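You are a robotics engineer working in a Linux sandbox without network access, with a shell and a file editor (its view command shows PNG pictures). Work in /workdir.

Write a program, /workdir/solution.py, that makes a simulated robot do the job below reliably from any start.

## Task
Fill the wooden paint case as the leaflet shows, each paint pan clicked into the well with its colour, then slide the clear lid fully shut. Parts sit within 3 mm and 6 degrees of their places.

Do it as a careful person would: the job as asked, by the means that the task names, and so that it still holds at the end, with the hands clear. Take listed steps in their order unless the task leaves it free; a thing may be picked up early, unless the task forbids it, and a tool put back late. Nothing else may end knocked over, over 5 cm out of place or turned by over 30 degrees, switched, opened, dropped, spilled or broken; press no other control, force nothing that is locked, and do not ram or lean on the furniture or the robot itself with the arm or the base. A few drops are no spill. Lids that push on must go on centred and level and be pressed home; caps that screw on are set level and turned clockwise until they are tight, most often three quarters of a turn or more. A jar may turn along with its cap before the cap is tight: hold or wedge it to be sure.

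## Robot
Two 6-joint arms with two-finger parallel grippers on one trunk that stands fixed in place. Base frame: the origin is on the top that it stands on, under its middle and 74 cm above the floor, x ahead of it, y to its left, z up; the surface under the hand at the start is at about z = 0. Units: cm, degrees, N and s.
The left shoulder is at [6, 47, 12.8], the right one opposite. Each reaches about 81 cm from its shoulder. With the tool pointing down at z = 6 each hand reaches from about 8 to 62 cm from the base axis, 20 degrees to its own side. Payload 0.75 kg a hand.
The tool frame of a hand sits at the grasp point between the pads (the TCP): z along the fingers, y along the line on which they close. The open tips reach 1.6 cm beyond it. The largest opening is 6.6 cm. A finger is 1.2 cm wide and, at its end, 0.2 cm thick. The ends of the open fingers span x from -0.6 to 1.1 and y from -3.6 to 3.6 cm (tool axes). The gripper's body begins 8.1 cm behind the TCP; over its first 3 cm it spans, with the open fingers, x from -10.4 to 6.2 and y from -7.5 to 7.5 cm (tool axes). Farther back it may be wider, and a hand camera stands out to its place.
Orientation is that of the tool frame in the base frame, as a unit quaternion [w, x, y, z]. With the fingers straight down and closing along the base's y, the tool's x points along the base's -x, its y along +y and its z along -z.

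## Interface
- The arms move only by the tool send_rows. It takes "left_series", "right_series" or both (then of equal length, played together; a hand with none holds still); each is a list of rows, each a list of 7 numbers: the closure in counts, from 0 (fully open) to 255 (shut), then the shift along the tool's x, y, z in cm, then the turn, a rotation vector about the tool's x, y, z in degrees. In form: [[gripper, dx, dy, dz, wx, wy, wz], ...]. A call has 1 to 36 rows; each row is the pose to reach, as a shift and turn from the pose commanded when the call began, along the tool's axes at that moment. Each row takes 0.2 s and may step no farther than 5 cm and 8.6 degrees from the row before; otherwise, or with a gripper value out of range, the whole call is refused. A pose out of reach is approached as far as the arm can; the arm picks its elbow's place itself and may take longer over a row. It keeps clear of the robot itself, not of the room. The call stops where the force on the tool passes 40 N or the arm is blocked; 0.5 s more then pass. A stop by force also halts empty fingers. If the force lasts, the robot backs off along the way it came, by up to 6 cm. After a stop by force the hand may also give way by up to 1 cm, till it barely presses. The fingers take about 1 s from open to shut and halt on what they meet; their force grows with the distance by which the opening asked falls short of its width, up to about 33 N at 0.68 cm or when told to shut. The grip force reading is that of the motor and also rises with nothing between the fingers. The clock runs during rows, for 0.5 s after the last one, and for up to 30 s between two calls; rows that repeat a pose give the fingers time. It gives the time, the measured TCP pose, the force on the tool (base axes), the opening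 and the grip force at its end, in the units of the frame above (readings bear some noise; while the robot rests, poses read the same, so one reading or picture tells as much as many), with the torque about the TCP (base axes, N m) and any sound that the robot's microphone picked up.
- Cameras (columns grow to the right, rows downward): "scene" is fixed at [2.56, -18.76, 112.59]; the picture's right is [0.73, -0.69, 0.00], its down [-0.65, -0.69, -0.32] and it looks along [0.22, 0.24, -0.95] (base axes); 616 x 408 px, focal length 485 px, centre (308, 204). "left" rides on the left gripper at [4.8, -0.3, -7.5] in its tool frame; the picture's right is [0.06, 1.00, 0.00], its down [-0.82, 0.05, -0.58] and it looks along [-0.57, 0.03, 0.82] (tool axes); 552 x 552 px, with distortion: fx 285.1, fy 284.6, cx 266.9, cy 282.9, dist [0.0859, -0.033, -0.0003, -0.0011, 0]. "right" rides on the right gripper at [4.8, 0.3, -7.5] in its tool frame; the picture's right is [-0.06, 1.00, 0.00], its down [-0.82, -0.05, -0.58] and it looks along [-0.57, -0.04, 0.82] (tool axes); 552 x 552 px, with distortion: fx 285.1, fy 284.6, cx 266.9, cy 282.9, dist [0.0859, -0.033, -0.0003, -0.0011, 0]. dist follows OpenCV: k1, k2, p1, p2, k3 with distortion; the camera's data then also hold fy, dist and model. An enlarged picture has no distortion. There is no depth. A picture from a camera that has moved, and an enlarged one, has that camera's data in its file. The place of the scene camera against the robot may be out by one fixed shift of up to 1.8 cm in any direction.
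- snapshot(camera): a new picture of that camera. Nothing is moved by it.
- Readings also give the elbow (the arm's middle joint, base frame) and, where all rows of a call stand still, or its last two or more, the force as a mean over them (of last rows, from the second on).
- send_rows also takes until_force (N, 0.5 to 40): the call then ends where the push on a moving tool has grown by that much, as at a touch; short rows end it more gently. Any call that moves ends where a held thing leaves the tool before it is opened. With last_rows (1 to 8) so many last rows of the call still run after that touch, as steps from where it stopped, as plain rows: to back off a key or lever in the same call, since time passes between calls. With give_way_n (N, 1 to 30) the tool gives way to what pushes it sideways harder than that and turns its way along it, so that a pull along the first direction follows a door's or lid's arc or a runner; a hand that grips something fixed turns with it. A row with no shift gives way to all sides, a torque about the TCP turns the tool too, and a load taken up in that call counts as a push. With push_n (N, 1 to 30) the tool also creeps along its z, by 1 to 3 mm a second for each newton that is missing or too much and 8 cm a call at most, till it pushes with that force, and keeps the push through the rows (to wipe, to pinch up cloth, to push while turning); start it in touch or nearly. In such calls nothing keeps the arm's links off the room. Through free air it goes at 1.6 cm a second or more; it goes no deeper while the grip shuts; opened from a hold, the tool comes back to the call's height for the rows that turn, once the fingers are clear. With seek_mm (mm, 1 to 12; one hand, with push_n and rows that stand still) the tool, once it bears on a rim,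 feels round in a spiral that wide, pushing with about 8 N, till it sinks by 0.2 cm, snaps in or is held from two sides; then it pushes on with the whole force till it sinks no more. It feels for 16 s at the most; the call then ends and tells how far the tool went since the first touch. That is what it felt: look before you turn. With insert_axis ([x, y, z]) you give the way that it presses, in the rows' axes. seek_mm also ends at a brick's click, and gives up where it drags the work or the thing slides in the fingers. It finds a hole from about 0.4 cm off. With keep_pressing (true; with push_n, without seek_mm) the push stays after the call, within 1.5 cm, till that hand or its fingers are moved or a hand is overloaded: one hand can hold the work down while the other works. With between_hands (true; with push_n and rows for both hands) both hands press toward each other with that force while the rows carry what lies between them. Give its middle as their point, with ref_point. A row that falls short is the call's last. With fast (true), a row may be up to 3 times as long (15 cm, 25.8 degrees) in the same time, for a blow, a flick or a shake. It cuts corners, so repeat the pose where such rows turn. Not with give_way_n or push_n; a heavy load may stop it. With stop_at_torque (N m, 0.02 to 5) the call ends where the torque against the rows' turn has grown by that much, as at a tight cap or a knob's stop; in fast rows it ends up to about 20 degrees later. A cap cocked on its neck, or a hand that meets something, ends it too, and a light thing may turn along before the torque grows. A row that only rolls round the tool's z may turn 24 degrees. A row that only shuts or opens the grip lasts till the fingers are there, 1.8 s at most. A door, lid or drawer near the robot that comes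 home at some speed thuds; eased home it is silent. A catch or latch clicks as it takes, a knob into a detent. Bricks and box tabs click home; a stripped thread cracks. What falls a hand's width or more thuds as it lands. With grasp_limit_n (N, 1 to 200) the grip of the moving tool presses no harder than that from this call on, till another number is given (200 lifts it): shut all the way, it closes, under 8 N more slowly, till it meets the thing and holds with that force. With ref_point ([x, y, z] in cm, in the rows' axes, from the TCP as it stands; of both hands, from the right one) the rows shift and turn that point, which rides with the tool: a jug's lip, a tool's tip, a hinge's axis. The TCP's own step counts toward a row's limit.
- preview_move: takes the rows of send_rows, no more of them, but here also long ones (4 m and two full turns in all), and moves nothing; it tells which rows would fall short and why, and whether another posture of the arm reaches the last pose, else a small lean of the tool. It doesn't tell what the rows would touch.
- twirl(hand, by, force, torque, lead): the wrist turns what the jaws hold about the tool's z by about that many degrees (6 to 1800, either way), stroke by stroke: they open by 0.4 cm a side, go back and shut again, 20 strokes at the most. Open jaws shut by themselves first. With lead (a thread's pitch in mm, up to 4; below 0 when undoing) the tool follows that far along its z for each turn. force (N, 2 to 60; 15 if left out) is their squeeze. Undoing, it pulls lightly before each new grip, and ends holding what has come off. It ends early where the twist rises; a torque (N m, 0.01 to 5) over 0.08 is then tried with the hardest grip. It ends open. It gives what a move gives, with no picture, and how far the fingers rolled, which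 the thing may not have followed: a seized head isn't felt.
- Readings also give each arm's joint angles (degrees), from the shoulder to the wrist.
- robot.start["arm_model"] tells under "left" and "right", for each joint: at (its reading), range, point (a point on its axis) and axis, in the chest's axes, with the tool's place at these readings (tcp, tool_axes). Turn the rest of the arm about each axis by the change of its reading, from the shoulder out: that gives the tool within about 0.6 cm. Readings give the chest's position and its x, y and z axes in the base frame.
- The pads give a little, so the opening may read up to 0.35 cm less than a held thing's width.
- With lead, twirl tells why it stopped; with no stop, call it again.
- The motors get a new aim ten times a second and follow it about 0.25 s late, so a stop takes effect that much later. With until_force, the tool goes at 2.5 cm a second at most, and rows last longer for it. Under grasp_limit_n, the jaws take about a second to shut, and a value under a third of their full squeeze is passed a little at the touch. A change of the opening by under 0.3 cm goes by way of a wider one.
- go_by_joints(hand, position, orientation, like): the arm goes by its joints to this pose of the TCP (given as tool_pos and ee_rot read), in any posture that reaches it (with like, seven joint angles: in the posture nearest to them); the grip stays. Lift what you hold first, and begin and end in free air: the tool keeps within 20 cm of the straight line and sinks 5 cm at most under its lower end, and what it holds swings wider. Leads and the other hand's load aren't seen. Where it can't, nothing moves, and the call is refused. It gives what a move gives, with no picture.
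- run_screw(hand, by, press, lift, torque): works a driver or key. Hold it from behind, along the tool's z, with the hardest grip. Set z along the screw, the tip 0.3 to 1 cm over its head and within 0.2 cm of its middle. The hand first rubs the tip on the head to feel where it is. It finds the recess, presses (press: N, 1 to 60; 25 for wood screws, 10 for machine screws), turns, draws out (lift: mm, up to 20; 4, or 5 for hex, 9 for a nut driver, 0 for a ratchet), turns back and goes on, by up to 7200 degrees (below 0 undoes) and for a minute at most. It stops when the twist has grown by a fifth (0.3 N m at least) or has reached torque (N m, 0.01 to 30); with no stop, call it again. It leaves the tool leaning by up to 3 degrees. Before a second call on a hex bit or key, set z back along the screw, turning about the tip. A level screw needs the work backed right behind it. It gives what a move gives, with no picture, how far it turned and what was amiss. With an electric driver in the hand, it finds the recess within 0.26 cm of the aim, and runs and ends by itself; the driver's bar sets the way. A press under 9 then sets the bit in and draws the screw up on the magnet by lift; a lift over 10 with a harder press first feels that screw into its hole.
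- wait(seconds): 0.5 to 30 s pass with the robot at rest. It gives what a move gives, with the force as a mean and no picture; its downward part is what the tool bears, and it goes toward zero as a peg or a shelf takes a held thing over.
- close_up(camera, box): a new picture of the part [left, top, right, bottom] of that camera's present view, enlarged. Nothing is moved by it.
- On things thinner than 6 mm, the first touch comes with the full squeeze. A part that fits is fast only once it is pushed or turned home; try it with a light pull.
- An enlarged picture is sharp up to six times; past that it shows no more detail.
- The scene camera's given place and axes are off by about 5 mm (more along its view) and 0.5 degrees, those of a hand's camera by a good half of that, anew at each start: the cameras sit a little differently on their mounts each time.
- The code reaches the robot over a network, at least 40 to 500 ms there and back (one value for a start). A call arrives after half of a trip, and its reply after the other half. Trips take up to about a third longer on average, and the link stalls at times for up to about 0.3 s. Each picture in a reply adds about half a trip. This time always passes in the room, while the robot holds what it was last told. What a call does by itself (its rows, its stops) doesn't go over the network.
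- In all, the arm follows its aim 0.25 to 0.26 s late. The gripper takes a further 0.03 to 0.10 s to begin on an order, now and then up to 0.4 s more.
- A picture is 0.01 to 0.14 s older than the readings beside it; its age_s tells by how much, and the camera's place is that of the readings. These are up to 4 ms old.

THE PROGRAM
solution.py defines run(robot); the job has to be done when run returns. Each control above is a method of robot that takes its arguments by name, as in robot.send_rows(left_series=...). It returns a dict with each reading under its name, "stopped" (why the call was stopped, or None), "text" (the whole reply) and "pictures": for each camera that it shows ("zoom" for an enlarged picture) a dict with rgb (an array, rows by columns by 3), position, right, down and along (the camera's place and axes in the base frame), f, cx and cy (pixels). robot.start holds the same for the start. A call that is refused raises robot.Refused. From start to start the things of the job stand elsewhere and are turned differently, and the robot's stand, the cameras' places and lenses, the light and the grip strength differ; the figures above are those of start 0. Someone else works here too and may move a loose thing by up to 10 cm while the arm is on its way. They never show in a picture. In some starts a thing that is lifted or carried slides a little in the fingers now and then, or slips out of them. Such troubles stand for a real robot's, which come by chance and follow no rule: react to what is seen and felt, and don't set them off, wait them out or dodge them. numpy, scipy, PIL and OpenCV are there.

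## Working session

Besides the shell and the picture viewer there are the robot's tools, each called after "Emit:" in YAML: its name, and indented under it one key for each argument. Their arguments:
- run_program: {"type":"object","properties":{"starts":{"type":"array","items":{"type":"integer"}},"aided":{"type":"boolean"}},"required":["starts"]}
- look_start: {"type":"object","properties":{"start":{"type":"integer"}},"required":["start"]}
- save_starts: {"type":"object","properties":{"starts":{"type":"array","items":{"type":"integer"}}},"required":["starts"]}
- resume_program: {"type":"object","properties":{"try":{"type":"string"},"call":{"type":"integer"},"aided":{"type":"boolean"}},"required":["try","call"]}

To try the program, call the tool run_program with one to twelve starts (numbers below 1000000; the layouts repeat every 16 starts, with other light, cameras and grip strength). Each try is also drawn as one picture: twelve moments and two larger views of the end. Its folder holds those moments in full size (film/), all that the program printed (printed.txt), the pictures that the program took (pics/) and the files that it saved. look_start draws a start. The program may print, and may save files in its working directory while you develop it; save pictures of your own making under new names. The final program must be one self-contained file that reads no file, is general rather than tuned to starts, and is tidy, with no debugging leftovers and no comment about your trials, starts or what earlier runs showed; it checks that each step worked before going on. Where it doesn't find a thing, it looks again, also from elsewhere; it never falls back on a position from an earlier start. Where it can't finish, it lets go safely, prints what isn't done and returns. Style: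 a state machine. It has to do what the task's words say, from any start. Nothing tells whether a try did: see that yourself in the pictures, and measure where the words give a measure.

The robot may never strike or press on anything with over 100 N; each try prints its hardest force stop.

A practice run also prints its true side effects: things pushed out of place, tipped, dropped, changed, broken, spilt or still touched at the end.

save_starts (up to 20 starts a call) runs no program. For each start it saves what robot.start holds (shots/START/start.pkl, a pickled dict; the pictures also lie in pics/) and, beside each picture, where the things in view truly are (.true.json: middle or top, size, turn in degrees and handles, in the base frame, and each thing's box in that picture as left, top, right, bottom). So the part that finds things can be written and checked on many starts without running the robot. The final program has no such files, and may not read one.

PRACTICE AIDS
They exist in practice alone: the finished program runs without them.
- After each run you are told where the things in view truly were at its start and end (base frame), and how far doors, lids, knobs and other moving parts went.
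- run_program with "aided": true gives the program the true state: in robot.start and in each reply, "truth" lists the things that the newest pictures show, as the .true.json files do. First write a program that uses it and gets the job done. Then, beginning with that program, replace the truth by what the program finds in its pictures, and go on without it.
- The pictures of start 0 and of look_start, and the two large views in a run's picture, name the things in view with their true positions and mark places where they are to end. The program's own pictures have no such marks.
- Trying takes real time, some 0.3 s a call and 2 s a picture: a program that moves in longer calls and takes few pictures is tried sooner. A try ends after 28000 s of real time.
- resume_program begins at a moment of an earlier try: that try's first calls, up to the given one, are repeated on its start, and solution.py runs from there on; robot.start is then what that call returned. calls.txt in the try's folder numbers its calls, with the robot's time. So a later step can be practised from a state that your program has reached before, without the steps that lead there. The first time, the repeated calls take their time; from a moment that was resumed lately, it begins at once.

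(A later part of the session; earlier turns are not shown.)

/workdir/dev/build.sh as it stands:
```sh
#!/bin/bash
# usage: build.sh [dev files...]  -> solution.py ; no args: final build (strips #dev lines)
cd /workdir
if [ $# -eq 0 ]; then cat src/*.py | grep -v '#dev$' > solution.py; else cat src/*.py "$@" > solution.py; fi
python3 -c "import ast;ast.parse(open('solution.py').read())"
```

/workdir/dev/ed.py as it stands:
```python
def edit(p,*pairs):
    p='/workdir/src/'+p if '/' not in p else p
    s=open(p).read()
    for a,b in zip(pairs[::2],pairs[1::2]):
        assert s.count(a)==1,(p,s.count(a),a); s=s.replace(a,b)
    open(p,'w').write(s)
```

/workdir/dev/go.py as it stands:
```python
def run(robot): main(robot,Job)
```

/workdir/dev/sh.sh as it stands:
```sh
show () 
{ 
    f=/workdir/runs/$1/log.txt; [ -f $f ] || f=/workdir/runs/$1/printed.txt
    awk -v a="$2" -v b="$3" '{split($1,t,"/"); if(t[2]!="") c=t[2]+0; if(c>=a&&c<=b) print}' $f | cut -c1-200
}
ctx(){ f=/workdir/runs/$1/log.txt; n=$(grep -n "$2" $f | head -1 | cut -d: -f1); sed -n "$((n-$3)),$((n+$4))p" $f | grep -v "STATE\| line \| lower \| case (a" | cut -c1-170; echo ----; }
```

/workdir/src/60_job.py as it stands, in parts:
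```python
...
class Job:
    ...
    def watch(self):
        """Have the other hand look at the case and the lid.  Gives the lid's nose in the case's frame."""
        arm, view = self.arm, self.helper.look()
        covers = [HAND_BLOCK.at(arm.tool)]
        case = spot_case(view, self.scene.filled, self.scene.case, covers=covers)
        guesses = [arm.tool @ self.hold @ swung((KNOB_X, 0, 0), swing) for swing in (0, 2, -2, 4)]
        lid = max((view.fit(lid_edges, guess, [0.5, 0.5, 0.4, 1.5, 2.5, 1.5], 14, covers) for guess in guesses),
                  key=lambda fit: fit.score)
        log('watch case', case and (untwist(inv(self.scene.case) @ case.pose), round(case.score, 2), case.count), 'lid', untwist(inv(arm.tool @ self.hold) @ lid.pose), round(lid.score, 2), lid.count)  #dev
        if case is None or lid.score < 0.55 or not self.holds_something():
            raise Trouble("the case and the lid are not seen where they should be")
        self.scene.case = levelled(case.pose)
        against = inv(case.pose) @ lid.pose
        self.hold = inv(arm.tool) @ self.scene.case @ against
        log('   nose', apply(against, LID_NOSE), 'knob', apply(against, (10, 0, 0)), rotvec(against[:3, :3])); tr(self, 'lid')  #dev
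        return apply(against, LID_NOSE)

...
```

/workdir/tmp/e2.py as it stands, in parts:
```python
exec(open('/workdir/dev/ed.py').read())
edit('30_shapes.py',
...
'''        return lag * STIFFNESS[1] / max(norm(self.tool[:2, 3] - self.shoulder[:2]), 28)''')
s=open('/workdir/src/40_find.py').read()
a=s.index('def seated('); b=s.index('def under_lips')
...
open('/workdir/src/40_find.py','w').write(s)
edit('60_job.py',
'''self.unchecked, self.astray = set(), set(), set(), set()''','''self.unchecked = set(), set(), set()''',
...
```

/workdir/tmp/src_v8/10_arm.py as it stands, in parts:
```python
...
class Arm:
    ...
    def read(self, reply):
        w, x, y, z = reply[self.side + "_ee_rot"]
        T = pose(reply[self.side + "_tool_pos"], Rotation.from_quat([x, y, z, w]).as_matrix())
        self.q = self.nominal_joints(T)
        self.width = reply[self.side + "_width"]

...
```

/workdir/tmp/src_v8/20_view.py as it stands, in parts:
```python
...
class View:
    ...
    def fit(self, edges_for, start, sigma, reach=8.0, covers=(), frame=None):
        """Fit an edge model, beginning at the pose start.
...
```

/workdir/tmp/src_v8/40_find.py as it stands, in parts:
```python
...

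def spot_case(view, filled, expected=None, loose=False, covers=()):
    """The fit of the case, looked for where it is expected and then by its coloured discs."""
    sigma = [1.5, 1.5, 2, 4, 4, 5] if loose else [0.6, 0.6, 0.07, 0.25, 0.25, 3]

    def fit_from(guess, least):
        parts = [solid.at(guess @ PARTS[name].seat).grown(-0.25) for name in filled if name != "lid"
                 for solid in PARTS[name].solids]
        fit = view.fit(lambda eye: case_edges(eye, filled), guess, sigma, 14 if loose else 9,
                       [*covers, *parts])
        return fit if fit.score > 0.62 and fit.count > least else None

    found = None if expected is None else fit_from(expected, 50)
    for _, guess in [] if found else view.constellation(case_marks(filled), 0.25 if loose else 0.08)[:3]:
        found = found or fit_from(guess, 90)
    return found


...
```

```bash
cd /workdir && python3 - <<'E'
exec(open('/workdir/dev/ed.py').read())
edit('40_find.py','def spot_case(view, filled, expected=None, loose=False, covers=()):','def spot_case(view, filled, expected=None, loose=False, covers=(), least_score=0.62):',
'    def fit_from(guess, least):','    def fit_from(guess, least_count):',
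'fit.score > 0.62 and fit.count > least else None','fit.score > least_score and fit.count > least_count else None')
edit('60_job.py','''        case = spot_case(view, self.scene.filled, self.scene.case, covers=covers)
''','''        case = spot_case(view, self.scene.filled, self.scene.case, covers=covers, least_score=0.55)  # the lid dims it
''')
E
cat dev/chaos.py
```

```text
import random
class J(Job):
    dropped=set()
    def travel(self, arm, goal, without=()):
        if self.hold is None or arm is not self.arm or self.name in self.dropped or self.name not in PARTS: return super().travel(arm,goal,without)
        self.dropped.add(self.name)
        rnd=random.Random(hash((round(float(self.scene.case[0,3]),2),list(PARTS).index(self.name))))
        if rnd.random()>(0.4 if self.name in WELLS else 0.8): return super().travel(arm,goal,without)
        hand=np.r_[hand_points(arm.width), load_points(SHAPES[self.name].solids, self.hold)]
        path=self.scene.route(arm, goal, hand, self.scene.obstacles(arm, without), self.hold)
        k=max(1,int(len(path)*rnd.uniform(0.2,0.95)))
        arm.follow(path[:k],2.4); arm.closure=closure_for(min(arm.width+1.2,WIDEST)); arm.follow(path[k:k+4] or path[-1:],2.4); self.robot.wait(seconds=1)
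        log('CHAOS',self.name,k,len(path),untwist(inv(self.scene.case)@arm.tool@self.hold))
        raise Trouble('chaos '+self.name)
def run(robot): main(robot,J)
```

```bash
cd /workdir && dev/build.sh dev/spy.py dev/go.py
```

```text
(no output)
```

Emit:
run_program:
  starts: [82,83,84,85,86,87,88,89,90,91,92,93]

```text
start 82: the program ran to its end; ended at 571 s after 413 calls; force stops 0; side effects: none; picture: runs/038_start82/film.png
truly, at the start (base frame, cm): wooden paint case middle [34.1, 9.2, 2.2], turned 95.0 degrees; mixing palette middle [15.4, -15.6, 0.8], turned 177.0 degrees; paint brush middle [15.7, 20.2, 0.6], turned -70.0 degrees; eraser middle [7.3, -11.7, 0.8], turned -4.0 degrees; clear sliding lid middle [34.1, -22.0, 1.1], turned -95.0 degrees; yellow paint pan middle [39.4, 32.0, 0.8], turned 88.0 degrees; orange paint pan middle [8.3, 28.9, 0.8], turned 112.0 degrees; red paint pan middle [24.3, 31.9, 0.8], turned -126.0 degrees; purple paint pan middle [36.5, 26.2, 0.8], turned -110.0 degrees; blue paint pan middle [19.3, 39.4, 0.8], turned -99.0 degrees; green paint pan middle [45.4, 25.3, 0.8], turned 59.0 degrees; leaflet middle [60.7, 9.4, 13.3], turned -92.0 degrees
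truly, at the end (base frame, cm): wooden paint case middle [34.1, 9.2, 2.2], turned 95.0 degrees; mixing palette middle [31.5, 16.6, 2.5], turned 95.0 degrees; paint brush middle [39.2, 6.8, 2.5], turned 96.0 degrees; eraser middle [38.3, 17.1, 2.5], turned 96.0 degrees; clear sliding lid middle [34.2, 9.6, 4.5], turned 95.0 degrees; yellow paint pan middle [30.4, 1.5, 2.5], turned 20.0 degrees; orange paint pan middle [30.0, 6.5, 2.5], turned -167.0 degrees; red paint pan middle [29.5, 11.4, 2.5], turned -94.0 degrees; purple paint pan middle [35.4, 2.0, 2.5], turned -141.0 degrees; blue paint pan middle [35.0, 6.9, 2.5], turned -118.0 degrees; green paint pan middle [34.5, 11.9, 2.5], turned 71.0 degrees; taped stock carton middle [63.5, -40.0, 6.5], turned -88.0 degrees
The case is filled and its lid is shut.

start 83: the program ran to its end; ended at 501 s after 357 calls; force stops 0; side effects: none; picture: runs/038_start83/film.png
truly, at the start (base frame, cm): wooden paint case middle [31.3, 3.3, 2.2], turned -92.0 degrees; mixing palette middle [15.0, -20.0, 0.8], turned -3.0 degrees; paint brush middle [15.4, -6.6, 0.6], turned -106.0 degrees; eraser middle [4.8, -23.3, 0.8], turned -25.0 degrees; clear sliding lid middle [24.1, -39.0, 1.1], turned 73.0 degrees; yellow paint pan middle [12.4, 24.5, 0.8], turned -41.0 degrees; orange paint pan middle [28.4, 30.0, 0.8], turned 22.0 degrees; red paint pan middle [24.0, 23.3, 0.8], turned 43.0 degrees; purple paint pan middle [35.2, 24.0, 0.8], turned 63.0 degrees; green paint pan middle [13.2, 12.4, 0.8], turned 166.0 degrees; leaflet middle [56.2, 2.2, 13.3], turned -89.0 degrees
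truly, at the end (base frame, cm): wooden paint case middle [31.4, 3.4, 2.2], turned -92.0 degrees; mixing palette middle [33.0, -4.4, 2.5], turned 88.0 degrees; paint brush middle [26.7, 6.3, 2.5], turned -92.0 degrees; eraser middle [26.2, -3.9, 2.5], turned -92.0 degrees; clear sliding lid middle [31.4, 3.0, 4.5], turned -92.0 degrees; yellow paint pan middle [36.0, 10.6, 2.5], turned -65.0 degrees; orange paint pan middle [35.8, 5.6, 2.5], turned 54.0 degrees; red paint pan middle [35.7, 0.6, 2.5], turned -76.0 degrees; purple paint pan middle [31.0, 10.7, 2.5], turned 4.0 degrees; blue paint pan middle [30.8, 5.7, 2.5], turned -39.0 degrees; green paint pan middle [30.7, 0.7, 2.5], turned -173.0 degrees; taped stock carton middle [58.5, -50.0, 6.5], turned -88.0 degrees
Trouble: the purple is no longer where it was seen.
Trouble: the case and the lid are not seen where they should be.
The case is filled and its lid is shut.

start 84: the program ran to its end; ended at 507 s after 353 calls; force stops 0; side effects: none; picture: runs/038_start84/film.png
truly, at the start (base frame, cm): wooden paint case middle [34.0, 4.0, 2.2], turned -90.0 degrees; mixing palette middle [19.7, -28.6, 0.8], turned -32.0 degrees; paint brush middle [38.6, -13.4, 0.6], turned -165.0 degrees; eraser middle [25.1, -12.7, 0.8], turned 171.0 degrees; clear sliding lid middle [38.3, -38.9, 1.1], turned 113.0 degrees; yellow paint pan middle [22.0, 20.3, 0.8], turned -151.0 degrees; orange paint pan middle [30.6, 29.0, 0.8], turned 108.0 degrees; red paint pan middle [21.9, -3.7, 0.8], turned -70.0 degrees; purple paint pan middle [17.7, 4.7, 0.8], turned -128.0 degrees; blue paint pan middle [41.9, 26.1, 0.8], turned 13.0 degrees; green paint pan middle [34.3, 21.9, 0.8], turned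 -78.0 degrees; leaflet middle [61.1, 4.0, 13.3], turned -90.0 degrees
truly, at the end (base frame, cm): wooden paint case middle [34.0, 4.0, 2.2], turned -90.0 degrees; mixing palette middle [35.9, -3.8, 2.5], turned 90.0 degrees; paint brush middle [29.2, 6.6, 2.5], turned -90.0 degrees; eraser middle [29.2, -3.5, 2.5], turned -90.0 degrees; clear sliding lid middle [34.1, 3.5, 4.5], turned -90.0 degrees; yellow paint pan middle [38.5, 11.3, 2.5], turned -175.0 degrees; orange paint pan middle [38.5, 6.3, 2.5], turned 125.0 degrees; red paint pan middle [38.4, 1.3, 2.5], turned -73.0 degrees; purple paint pan middle [33.5, 11.3, 2.5], turned -133.0 degrees; blue paint pan middle [33.5, 6.3, 2.5], turned 0.0 degrees; green paint pan middle [33.4, 1.3, 2.5], turned -78.0 degrees; taped stock carton middle [63.5, -45.0, 6.5], turned -88.0 degrees
Trouble: the brush was not lifted.
The case is filled and its lid is shut.

start 85: the program ran to its end; ended at 478 s after 358 calls; force stops 0; side effects: none; picture: runs/038_start85/film.png
truly, at the start (base frame, cm): wooden paint case middle [34.0, 4.0, 2.2], turned -90.0 degrees; mixing palette middle [25.1, -13.0, 0.8], turned -109.0 degrees; paint brush middle [22.2, 1.2, 0.6], turned -97.0 degrees; eraser middle [44.2, -13.1, 0.8], turned -82.0 degrees; clear sliding lid middle [27.0, -31.1, 1.1], turned 84.0 degrees; yellow paint pan middle [20.7, 25.4, 0.8], turned 18.0 degrees; orange paint pan middle [14.8, 25.5, 0.8], turned -154.0 degrees; red paint pan middle [47.0, 6.9, 0.8], turned 103.0 degrees; purple paint pan middle [16.8, 2.0, 0.8], turned -50.0 degrees; blue paint pan middle [14.6, 32.9, 0.8], turned -96.0 degrees; green paint pan middle [49.8, 32.4, 0.8], turned -38.0 degrees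; leaflet middle [60.6, 3.9, 13.3], turned -91.0 degrees
truly, at the end (base frame, cm): wooden paint case middle [34.0, 4.0, 2.2], turned -90.0 degrees; mixing palette middle [35.8, -3.7, 2.5], turned -90.0 degrees; paint brush middle [29.0, 6.8, 2.5], turned -90.0 degrees; eraser middle [29.1, -3.5, 2.5], turned -90.0 degrees; clear sliding lid middle [34.1, 3.6, 4.5], turned -90.0 degrees; yellow paint pan middle [38.4, 11.3, 2.5], turned 30.0 degrees; orange paint pan middle [38.4, 6.3, 2.5], turned -52.0 degrees; red paint pan middle [38.4, 1.3, 2.5], turned 79.0 degrees; purple paint pan middle [33.4, 11.3, 2.5], turned -46.0 degrees; blue paint pan middle [33.4, 6.3, 2.5], turned -85.0 degrees; green paint pan middle [33.4, 1.3, 2.5], turned -105.0 degrees; taped stock carton middle [63.5, -45.0, 6.5], turned -88.0 degrees
The case is filled and its lid is shut.

start 86: the program ran to its end; ended at 688 s after 376 calls; force stops 0; side effects: none; picture: runs/038_start86/film.png
truly, at the start (base frame, cm): wooden paint case middle [37.6, 5.3, 2.2], turned -99.0 degrees; mixing palette middle [9.5, -24.7, 0.8], turned 69.0 degrees; paint brush middle [21.1, -15.6, 0.6], turned -79.0 degrees; eraser middle [14.7, 5.4, 0.8], turned 99.0 degrees; clear sliding lid middle [35.3, -26.9, 1.1], turned -100.0 degrees; yellow paint pan middle [26.3, 35.9, 0.8], turned 132.0 degrees; orange paint pan middle [16.7, 27.6, 0.8], turned 74.0 degrees; red paint pan middle [31.1, 23.2, 0.8], turned -62.0 degrees; purple paint pan middle [3.0, 20.4, 0.8], turned 4.0 degrees; blue paint pan middle [10.5, 19.9, 0.8], turned -158.0 degrees; green paint pan middle [20.9, 7.2, 0.8], turned 175.0 degrees; leaflet middle [61.2, 6.9, 13.3], turned -89.0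 degrees
truly, at the end (base frame, cm): wooden paint case middle [37.7, 5.4, 2.2], turned -99.0 degrees; mixing palette middle [38.3, -2.5, 2.5], turned 81.0 degrees; paint brush middle [33.3, 8.9, 2.5], turned -99.0 degrees; eraser middle [31.7, -1.3, 2.5], turned 81.0 degrees; clear sliding lid middle [37.7, 4.9, 4.5], turned -99.0 degrees; red paint pan middle [41.6, 2.0, 2.5], turned -60.0 degrees; green paint pan middle [36.7, 2.8, 2.5], turned -180.0 degrees; taped stock carton middle [63.5, -45.0, 6.5], turned -88.0 degrees
The case is filled and its lid is shut.

start 87: the program ran to its end; ended at 575 s after 360 calls; force stops 0; side effects: none; picture: runs/038_start87/film.png
truly, at the start (base frame, cm): wooden paint case middle [24.0, 4.0, 2.2], turned -90.0 degrees; mixing palette middle [-1.0, -22.0, 0.8], turned 11.0 degrees; paint brush middle [8.4, -10.8, 0.6], turned -78.0 degrees; eraser middle [1.5, -31.7, 0.8], turned -7.0 degrees; clear sliding lid middle [25.3, -25.3, 1.1], turned -83.0 degrees; yellow paint pan middle [11.6, 2.7, 0.8], turned 32.0 degrees; orange paint pan middle [37.3, 15.1, 0.8], turned -83.0 degrees; red paint pan middle [28.6, 32.0, 0.8], turned 147.0 degrees; purple paint pan middle [34.1, 22.4, 0.8], turned -63.0 degrees; blue paint pan middle [37.1, -4.8, 0.8], turned 93.0 degrees; green paint pan middle [19.5, 22.8, 0.8], turned 103.0 degrees; leaflet middle [51.3, 3.8, 13.3], turned -89.0 degrees; taped stock carton middle [53.5, -45.0, 6.5], turned -88.0 degrees
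truly, at the end (base frame, cm): wooden paint case middle [24.0, 4.0, 2.2], turned -90.0 degrees; mixing palette middle [25.8, -3.7, 2.5], turned -90.0 degrees; paint brush middle [19.2, 6.7, 2.5], turned -90.0 degrees; eraser middle [19.1, -3.5, 2.5], turned 90.0 degrees; clear sliding lid middle [24.0, 3.6, 4.5], turned -90.0 degrees; yellow paint pan middle [28.4, 11.3, 2.5], turned -58.0 degrees; orange paint pan middle [28.4, 6.3, 2.5], turned 91.0 degrees; red paint pan middle [28.4, 1.3, 2.5], turned 160.0 degrees; purple paint pan middle [23.4, 11.3, 2.5], turned -100.0 degrees; blue paint pan middle [23.4, 6.3, 2.5], turned 160.0 degrees; green paint pan middle [23.4, 1.3, 2.5], turned 126.0 degrees; taped stock carton middle [53.5, -45.0, 6.5], turned -88.0 degrees
The case is filled and its lid is shut.

start 88: the program ran to its end; ended at 469 s after 356 calls; force stops 0; side effects: none; picture: runs/038_start88/film.png
truly, at the start (base frame, cm): wooden paint case middle [33.8, 3.2, 2.2], turned -78.0 degrees; mixing palette middle [12.8, -7.1, 0.8], turned 24.0 degrees; paint brush middle [13.5, 17.8, 0.6], turned 86.0 degrees; eraser middle [8.1, -24.3, 0.8], turned 6.0 degrees; clear sliding lid middle [28.7, -28.3, 1.1], turned -164.0 degrees; yellow paint pan middle [24.4, 32.2, 0.8], turned -56.0 degrees; orange paint pan middle [43.2, 24.2, 0.8], turned 110.0 degrees; red paint pan middle [31.3, 38.8, 0.8], turned 81.0 degrees; purple paint pan middle [13.3, 6.3, 0.8], turned -122.0 degrees; blue paint pan middle [8.1, 27.2, 0.8], turned -66.0 degrees; green paint pan middle [36.2, 29.6, 0.8], turned 45.0 degrees; leaflet middle [59.8, -1.1, 13.3], turned -94.0 degrees
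truly, at the end (base frame, cm): wooden paint case middle [29.7, 10.4, 2.2], turned -77.0 degrees; mixing palette middle [33.3, 3.3, 2.5], turned 103.0 degrees; paint brush middle [24.3, 12.1, 2.5], turned -77.0 degrees; eraser middle [26.6, 2.0, 2.5], turned -78.0 degrees; clear sliding lid middle [29.9, 10.0, 4.5], turned -77.0 degrees; yellow paint pan middle [32.4, 18.5, 2.5], turned -56.0 degrees; red paint pan middle [34.6, 8.7, 2.5], turned 97.0 degrees; blue paint pan middle [28.6, 12.5, 2.5], turned -17.0 degrees; green paint pan middle [29.7, 7.6, 2.5], turned 34.0 degrees; taped stock carton middle [63.5, -45.0, 6.5], turned -88.0 degrees
The case is filled and its lid is shut.

start 89: the program ran to its end; ended at 624 s after 436 calls; force stops 0; side effects: none; picture: runs/038_start89/film.png
truly, at the start (base frame, cm): wooden paint case middle [36.9, 3.0, 2.2], turned -101.0 degrees; mixing palette middle [19.0, 5.0, 0.8], turned -97.0 degrees; eraser middle [13.7, -1.9, 0.8], turned 66.0 degrees; clear sliding lid middle [29.9, -33.0, 1.1], turned 168.0 degrees; yellow paint pan middle [28.8, 24.0, 0.8], turned 64.0 degrees; orange paint pan middle [45.3, 22.1, 0.8], turned -89.0 degrees; red paint pan middle [21.6, 12.5, 0.8], turned -5.0 degrees; purple paint pan middle [35.4, 26.7, 0.8], turned -3.0 degrees; blue paint pan middle [22.9, 24.6, 0.8], turned 94.0 degrees; green paint pan middle [37.2, 34.0, 0.8], turned -32.0 degrees; leaflet middle [60.6, 3.0, 13.3], turned -93.0 degrees
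truly, at the end (base frame, cm): wooden paint case middle [36.9, 3.1, 2.2], turned -100.0 degrees; mixing palette middle [37.4, -4.9, 2.5], turned -100.0 degrees; paint brush middle [32.6, 6.7, 2.5], turned -101.0 degrees; eraser middle [30.8, -3.4, 2.5], turned 80.0 degrees; clear sliding lid middle [36.9, 2.6, 4.5], turned -100.0 degrees; yellow paint pan middle [42.6, 9.5, 2.5], turned 105.0 degrees; orange paint pan middle [41.7, 4.6, 2.5], turned -61.0 degrees; red paint pan middle [40.8, -0.4, 2.5], turned 2.0 degrees; purple paint pan middle [37.6, 10.4, 2.5], turned -66.0 degrees; blue paint pan middle [36.7, 5.5, 2.5], turned 90.0 degrees; green paint pan middle [35.8, 0.5, 2.5], turned -54.0 degrees; taped stock carton middle [63.5, -45.0, 6.5], turned -88.0 degrees
Trouble: the eraser does not go down into its place.
The case is filled and its lid is shut.

start 90: the program ran to its end; ended at 532 s after 372 calls; force stops 0; side effects: none; picture: runs/038_start90/film.png
truly, at the start (base frame, cm): wooden paint case middle [35.3, 0.5, 2.2], turned -92.0 degrees; paint brush middle [22.8, 22.8, 0.6], turned -9.0 degrees; eraser middle [20.3, -22.7, 0.8], turned -148.0 degrees; clear sliding lid middle [38.3, -26.3, 1.1], turned -111.0 degrees; yellow paint pan middle [18.8, 28.5, 0.8], turned 95.0 degrees; orange paint pan middle [14.8, 12.5, 0.8], turned 4.0 degrees; red paint pan middle [36.5, 18.7, 0.8], turned 43.0 degrees; purple paint pan middle [34.1, 25.7, 0.8], turned 64.0 degrees; blue paint pan middle [40.5, 32.2, 0.8], turned 10.0 degrees; green paint pan middle [45.0, 19.7, 0.8], turned 121.0 degrees; leaflet middle [60.7, 10.5, 13.3], turned -89.0 degrees
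truly, at the end (base frame, cm): wooden paint case middle [35.3, 0.5, 2.2], turned -92.0 degrees; mixing palette middle [37.0, -7.2, 2.5], turned -92.0 degrees; paint brush middle [30.5, 3.6, 2.5], turned -92.0 degrees; eraser middle [30.2, -6.9, 2.5], turned -92.0 degrees; clear sliding lid middle [35.3, 0.1, 4.5], turned -92.0 degrees; yellow paint pan middle [40.0, 7.7, 2.5], turned 56.0 degrees; orange paint pan middle [39.8, 2.7, 2.5], turned -101.0 degrees; red paint pan middle [39.6, -2.3, 2.5], turned -35.0 degrees; purple paint pan middle [35.0, 7.8, 2.5], turned 18.0 degrees; blue paint pan middle [34.8, 2.8, 2.5], turned -5.0 degrees; green paint pan middle [34.6, -2.2, 2.5], turned 101.0 degrees; taped stock carton middle [63.5, -45.0, 6.5], turned -88.0 degrees
Trouble: the orange is no longer where it was seen.
The case is filled and its lid is shut.

start 91: the program ran to its end; ended at 560 s after 418 calls; force stops 0; side effects: none; picture: runs/038_start91/film.png
truly, at the start (base frame, cm): wooden paint case middle [36.3, 5.0, 2.2], turned -89.0 degrees; mixing palette middle [23.3, 4.8, 0.8], turned 7.0 degrees; paint brush middle [13.5, -4.8, 0.6], turned 93.0 degrees; eraser middle [3.6, -8.9, 0.8], turned -84.0 degrees; clear sliding lid middle [32.8, -25.0, 1.1], turned -129.0 degrees; yellow paint pan middle [21.0, 32.0, 0.8], turned -89.0 degrees; orange paint pan middle [4.7, 10.5, 0.8], turned -91.0 degrees; red paint pan middle [48.4, 21.4, 0.8], turned -18.0 degrees; purple paint pan middle [41.1, 23.0, 0.8], turned -135.0 degrees; blue paint pan middle [19.4, 19.7, 0.8], turned -166.0 degrees; green paint pan middle [21.7, 26.9, 0.8], turned -166.0 degrees; leaflet middle [60.6, -4.6, 13.3], turned -89.0 degrees
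truly, at the end (base frame, cm): wooden paint case middle [36.2, 5.2, 2.2], turned -89.0 degrees; mixing palette middle [38.3, -2.5, 2.5], turned 91.0 degrees; paint brush middle [31.3, 7.8, 2.5], turned -89.0 degrees; eraser middle [31.5, -2.5, 2.5], turned 91.0 degrees; clear sliding lid middle [36.3, 4.7, 4.5], turned -89.0 degrees; yellow paint pan middle [40.5, 12.5, 2.5], turned -139.0 degrees; orange paint pan middle [40.6, 7.5, 2.5], turned -144.0 degrees; red paint pan middle [40.7, 2.5, 2.5], turned -56.0 degrees; purple paint pan middle [35.5, 12.5, 2.5], turned 176.0 degrees; blue paint pan middle [35.6, 7.5, 2.5], turned -145.0 degrees; green paint pan middle [35.7, 2.5, 2.5], turned -158.0 degrees; taped stock carton middle [63.5, -45.0, 6.5], turned -88.0 degrees
The case is filled and its lid is shut.

start 92: the program ran to its end; ended at 490 s after 376 calls; force stops 0; side effects: none; picture: runs/038_start92/film.png
truly, at the start (base frame, cm): wooden paint case middle [34.0, 4.0, 2.2], turned -90.0 degrees; mixing palette middle [4.8, -14.8, 0.8], turned 141.0 degrees; paint brush middle [23.0, -6.0, 0.6], turned -91.0 degrees; eraser middle [17.3, -7.3, 0.8], turned 34.0 degrees; clear sliding lid middle [40.8, -25.5, 1.1], turned -87.0 degrees; yellow paint pan middle [31.4, 32.7, 0.8], turned -44.0 degrees; orange paint pan middle [13.2, 9.2, 0.8], turned -142.0 degrees; red paint pan middle [30.8, 25.8, 0.8], turned -38.0 degrees; purple paint pan middle [17.6, 3.5, 0.8], turned 100.0 degrees; blue paint pan middle [46.6, 4.2, 0.8], turned -146.0 degrees; green paint pan middle [22.4, 21.3, 0.8], turned 124.0 degrees; leaflet middle [61.2, 5.2, 13.3], turned -91.0 degrees
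truly, at the end (base frame, cm): wooden paint case middle [34.1, 3.3, 2.2], turned -81.0 degrees; mixing palette middle [37.2, -4.0, 2.5], turned -81.0 degrees; paint brush middle [28.8, 5.2, 2.5], turned -81.0 degrees; eraser middle [30.6, -4.9, 2.5], turned 100.0 degrees; clear sliding lid middle [34.2, 2.9, 4.5], turned -80.0 degrees; yellow paint pan middle [37.3, 11.3, 2.5], turned -103.0 degrees; orange paint pan middle [38.1, 6.3, 2.5], turned -63.0 degrees; red paint pan middle [38.9, 1.4, 2.5], turned -24.0 degrees; purple paint pan middle [32.3, 10.4, 2.5], turned 49.0 degrees; blue paint pan middle [33.2, 5.5, 2.5], turned 162.0 degrees; green paint pan middle [34.0, 0.6, 2.5], turned 151.0 degrees; taped stock carton middle [63.5, -45.0, 6.5], turned -88.0 degrees
Trouble: the purple is no longer where it was seen.
The case is filled and its lid is shut.

start 93: the program ran to its end; ended at 690 s after 450 calls; force stops 0; side effects: none; picture: runs/038_start93/film.png
truly, at the start (base frame, cm): wooden paint case middle [30.8, 10.9, 2.2], turned -4.0 degrees; mixing palette middle [7.0, -12.9, 0.8], turned 99.0 degrees; paint brush middle [10.5, 13.1, 0.6], turned 27.0 degrees; eraser middle [9.2, -1.2, 0.8], turned 98.0 degrees; clear sliding lid middle [30.0, -30.5, 1.1], turned 161.0 degrees; yellow paint pan middle [22.5, 42.9, 0.8], turned -47.0 degrees; orange paint pan middle [31.3, 37.9, 0.8], turned -150.0 degrees; red paint pan middle [18.8, 30.8, 0.8], turned 76.0 degrees; purple paint pan middle [22.5, -7.3, 0.8], turned 109.0 degrees; blue paint pan middle [10.1, 22.7, 0.8], turned -1.0 degrees; green paint pan middle [37.4, 31.8, 0.8], turned 20.0 degrees; taped stock carton middle [58.5, -40.0, 6.5], turned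 -88.0 degrees; taped stock carton middle [58.5, -75.0, 5.5], turned -92.0 degrees; leaflet middle [55.5, 6.2, 13.3], turned -86.0 degrees
truly, at the end (base frame, cm): wooden paint case middle [25.2, -2.8, 2.2], turned -61.0 degrees; mixing palette middle [30.7, -8.6, 2.5], turned -61.0 degrees; paint brush middle [19.6, -2.7, 2.5], turned -61.0 degrees; eraser middle [24.6, -11.8, 2.5], turned 119.0 degrees; clear sliding lid middle [25.4, -3.2, 4.5], turned -61.0 degrees; yellow paint pan middle [25.5, 5.7, 2.5], turned -130.0 degrees; orange paint pan middle [27.9, 1.3, 2.5], turned 94.0 degrees; red paint pan middle [30.3, -3.0, 2.5], turned -8.0 degrees; green paint pan middle [25.9, -5.5, 2.5], turned -62.0 degrees; taped stock carton middle [58.5, -40.0, 6.5], turned -88.0 degrees; taped stock carton middle [58.5, -75.0, 5.5], turned -92.0 degrees
The case is filled and its lid is shut.
```

```bash
cd /workdir && source dev/sh.sh; ctx 038_start83 "lid are not seen" 22 14; ctx 038_start84 "not lifted" 12 14; ctx 038_start89 "not go down" 75 32 | grep -v "held"; grep -h "plan case" runs/038_start92/log.txt runs/038_start88/log.txt | cut -c1-150; grep -h "seated brush" runs/038_*/log.txt | awk '{print $4,$5}' | tr -d '[' | tr '\n' ';'
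```

```text
412/311    aside 0.09 above -0.18
412/311 seated purple [-0.   -0.01 -0.   -0.02 -0.    0.  ] 1.0 48
412/311 seated brush [ 0.07  0.09 -0.   -0.01  0.02  0.28] 0.9 122
412/311 seated blue [-0.01 -0.01 -0.   -0.02  0.01  0.  ] 1.0 48
412/311 seated green [-0.01 -0.01 -0.   -0.02  0.02  0.  ] 1.0 48
412/311 seated yellow [ 0.01 -0.01 -0.   -0.02 -0.    0.  ] 1.0 48
412/311 seated eraser [ 0.01  0.01 -0.   -0.    0.    0.02] 1.0 39
412/311    aside 0.01 above 0.04
412/311 plan lid right 0.61 [ 27.23 -28.83   2.15] pitch 0 width 1.6 3.6 spot False
422/315 part [-0.11 -0.07 -0.03  0.08 -0.02  0.37] 0.81 117
428/320 grasped [ 0.07  0.14  0.02  0.19  0.32 -0.06] 1.53
429/322 held [ 0.03 -0.02  0.14  6.06  3.55 -0.16] 0.84 76 1
440/325 held [-0.13  0.08  0.12 -2.58 25.82 -1.04] 0.57 40 5
Trouble: the case and the lid are not seen where they should be.
459/334 held [ 0.34 -0.07 -0.16 -1.6  11.36  3.17] 0.56 35 5
465/336 held [-0.19  0.1   0.27 -0.87 -3.9  -1.4 ] 0.62 42 5
469/338    nose [12.95 -0.06  4.79] knob [33.95 -0.01  5.11] [-0.1  -0.87  0.12]
471/340    nose [11.02  0.02  4.12] knob [32.02 -0.04  4.64] [-0.86 -1.42 -0.19]
472/342    nose [10.75  0.16  3.47] knob [31.75  0.01  3.29] [-0.12  0.48 -0.41]
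----
372/274    aside 0.07 above 0.01
372/274 plan brush right 1.45 [ 37.61 -13.74   2.03] pitch 12 width 1.2 3.2 spot False
375/276 part [-0.02  0.03 -0.08 -0.    0.04  0.15] 0.94 118
382/282 grasped [ 0.2   0.2   0.16 -0.87  0.6  -0.07] 1.09
383/283    >> ['stopped in row 4 (right hand): the held thing left the tool; the commanded pose is now the measured one']
Trouble: the brush was not lifted.
391/290    locate brush [0.0] [  39.15  -13.2    -0.04    0.02    0.   -164.28] 0.98 131
391/290 found brush [  39.15  -13.2     0.     -0.     -0.   -164.28]
391/290 plan brush right 2.07 [ 37.39 -13.69   1.95] pitch -12 width 1.2 3.2 spot False
398/293 part [ 0.07 -0.03 -0.09  0.    0.03  0.24] 0.9 115
----
445/306 left 1 0.4419805074284917 [ 0.07  0.09  0.44 -0.71  0.34  0.1 ]
452/314 left 2 0.42446792378718534 [-0.02  0.11  0.42 -0.19 -0.14  0.23]
466/329 left 3 0.5468649634195475 [ 0.09  0.02  0.55 -1.44  0.77 -0.18]
476/339 left 4 0.5104520500795422 [ 0.    0.12  0.51 -0.62  0.45 -0.24]
481/345 left 5 0.5562175812424814 [ 0.08  0.02  0.56 -1.03  0.58 -0.35]
492/357 left 6 0.4118480453952902 [ 0.08  0.13  0.41 -0.37  0.5   0.07]
Trouble: the eraser does not go down into its place.
505/370 left 0 0.041640996221584015 [ 0.09  0.02  0.04 -0.94  0.46 -0.05]
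511/374 seated eraser [-0.03  0.07  0.   -0.   -0.01  0.09] 1.0 58
511/374    aside 0.07 above 0.11
511/374 plan brush left 0.48 [10.93 18.62  1.88] pitch 0 width 1.2 3.2 spot False
519/377 part [-0.01  0.19 -0.05 -0.    0.06 -0.02] 0.9 123
527/383 grasped [-0.01  0.09 -0.19  1.02  0.08 -0.61] 1.1
----
382/303 plan case left 0.09 [25.79  3.63  4.3 ] pitch 0 width 1.0 2.4 spot [ 33.89   4.02   0.     0.     0.   -75.05]
 0.02; 0.01; 0.08; 0.07; 0.17; 0.02; 0.02; 0.05;-0.05 -0.; 0.01; 0.03; 0.03; 0.02; 0.01;-0.06 -0.; 0.01;-0.06 0.02;-0.06 0.; 0.05; 0.13; 0.08; 0.03;-0. 0.09; 0.03;
```

```bash
cd /workdir && ls src dev tmp | head -100 && wc -l src/* && cat dev/build.sh
```

```text
dev:
build.sh
chaos.py
ed.py
ex0.py
ex1.py
ex2.py
ex3.py
ex4.py
fitarm.py
fitcase.py
go.py
lib.py
mont.py
off.py
raw.py
sh.sh
spy.py
sum.py
t1.py
t_cal.py
t_cal2.py
t_cal3.py
t_case.py
t_f.py
t_find.py
t_fing.py
t_fitcase.py
t_geo.py
t_geo2.py
t_held.py
t_leaf.py
t_leaf2.py
t_map.py
t_pal.py
t_parts.py
t_plan.py
t_pole.py
t_prior.py
t_resid.py
t_rim.py
t_var.py
util.py

src:
00_base.py
10_arm.py
20_view.py
30_shapes.py
40_find.py
50_plan.py
60_job.py

tmp:
D.pkl
a.png
b.png
c10.png
c4.png
c9.png
cal7.pkl
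e1.py
e2.py
e3.py
e4.py
e5.py
e6.py
e7.py
e8.py
final_v1.py
final_v2.py
final_v3.py
fp_16.txt
fp_18.txt
fp_20.txt
fp_21.txt
fp_22.txt
fp_25.txt
fp_27.txt
fp_30.txt
go_blue.py
go_brush.py
go_r.py
l.png
lid_after.txt
lid_before.txt
m.py
out.txt
p.png
prof.py
src_v1
src_v2
src_v3
src_v4
src_v5
src_v6
src_v7
src_v8
t10.py
t11.py
   158 src/00_base.py
   333 src/10_arm.py
   284 src/20_view.py
   173 src/30_shapes.py
   210 src/40_find.py
   334 src/50_plan.py
   631 src/60_job.py
  2123 total
#!/bin/bash
# usage: build.sh [dev files...]  -> solution.py ; no args: final build (strips #dev lines)
cd /workdir
if [ $# -eq 0 ]; then cat src/*.py | grep -v '#dev$' > solution.py; else cat src/*.py "$@" > solution.py; fi
python3 -c "import ast;ast.parse(open('solution.py').read())"
```

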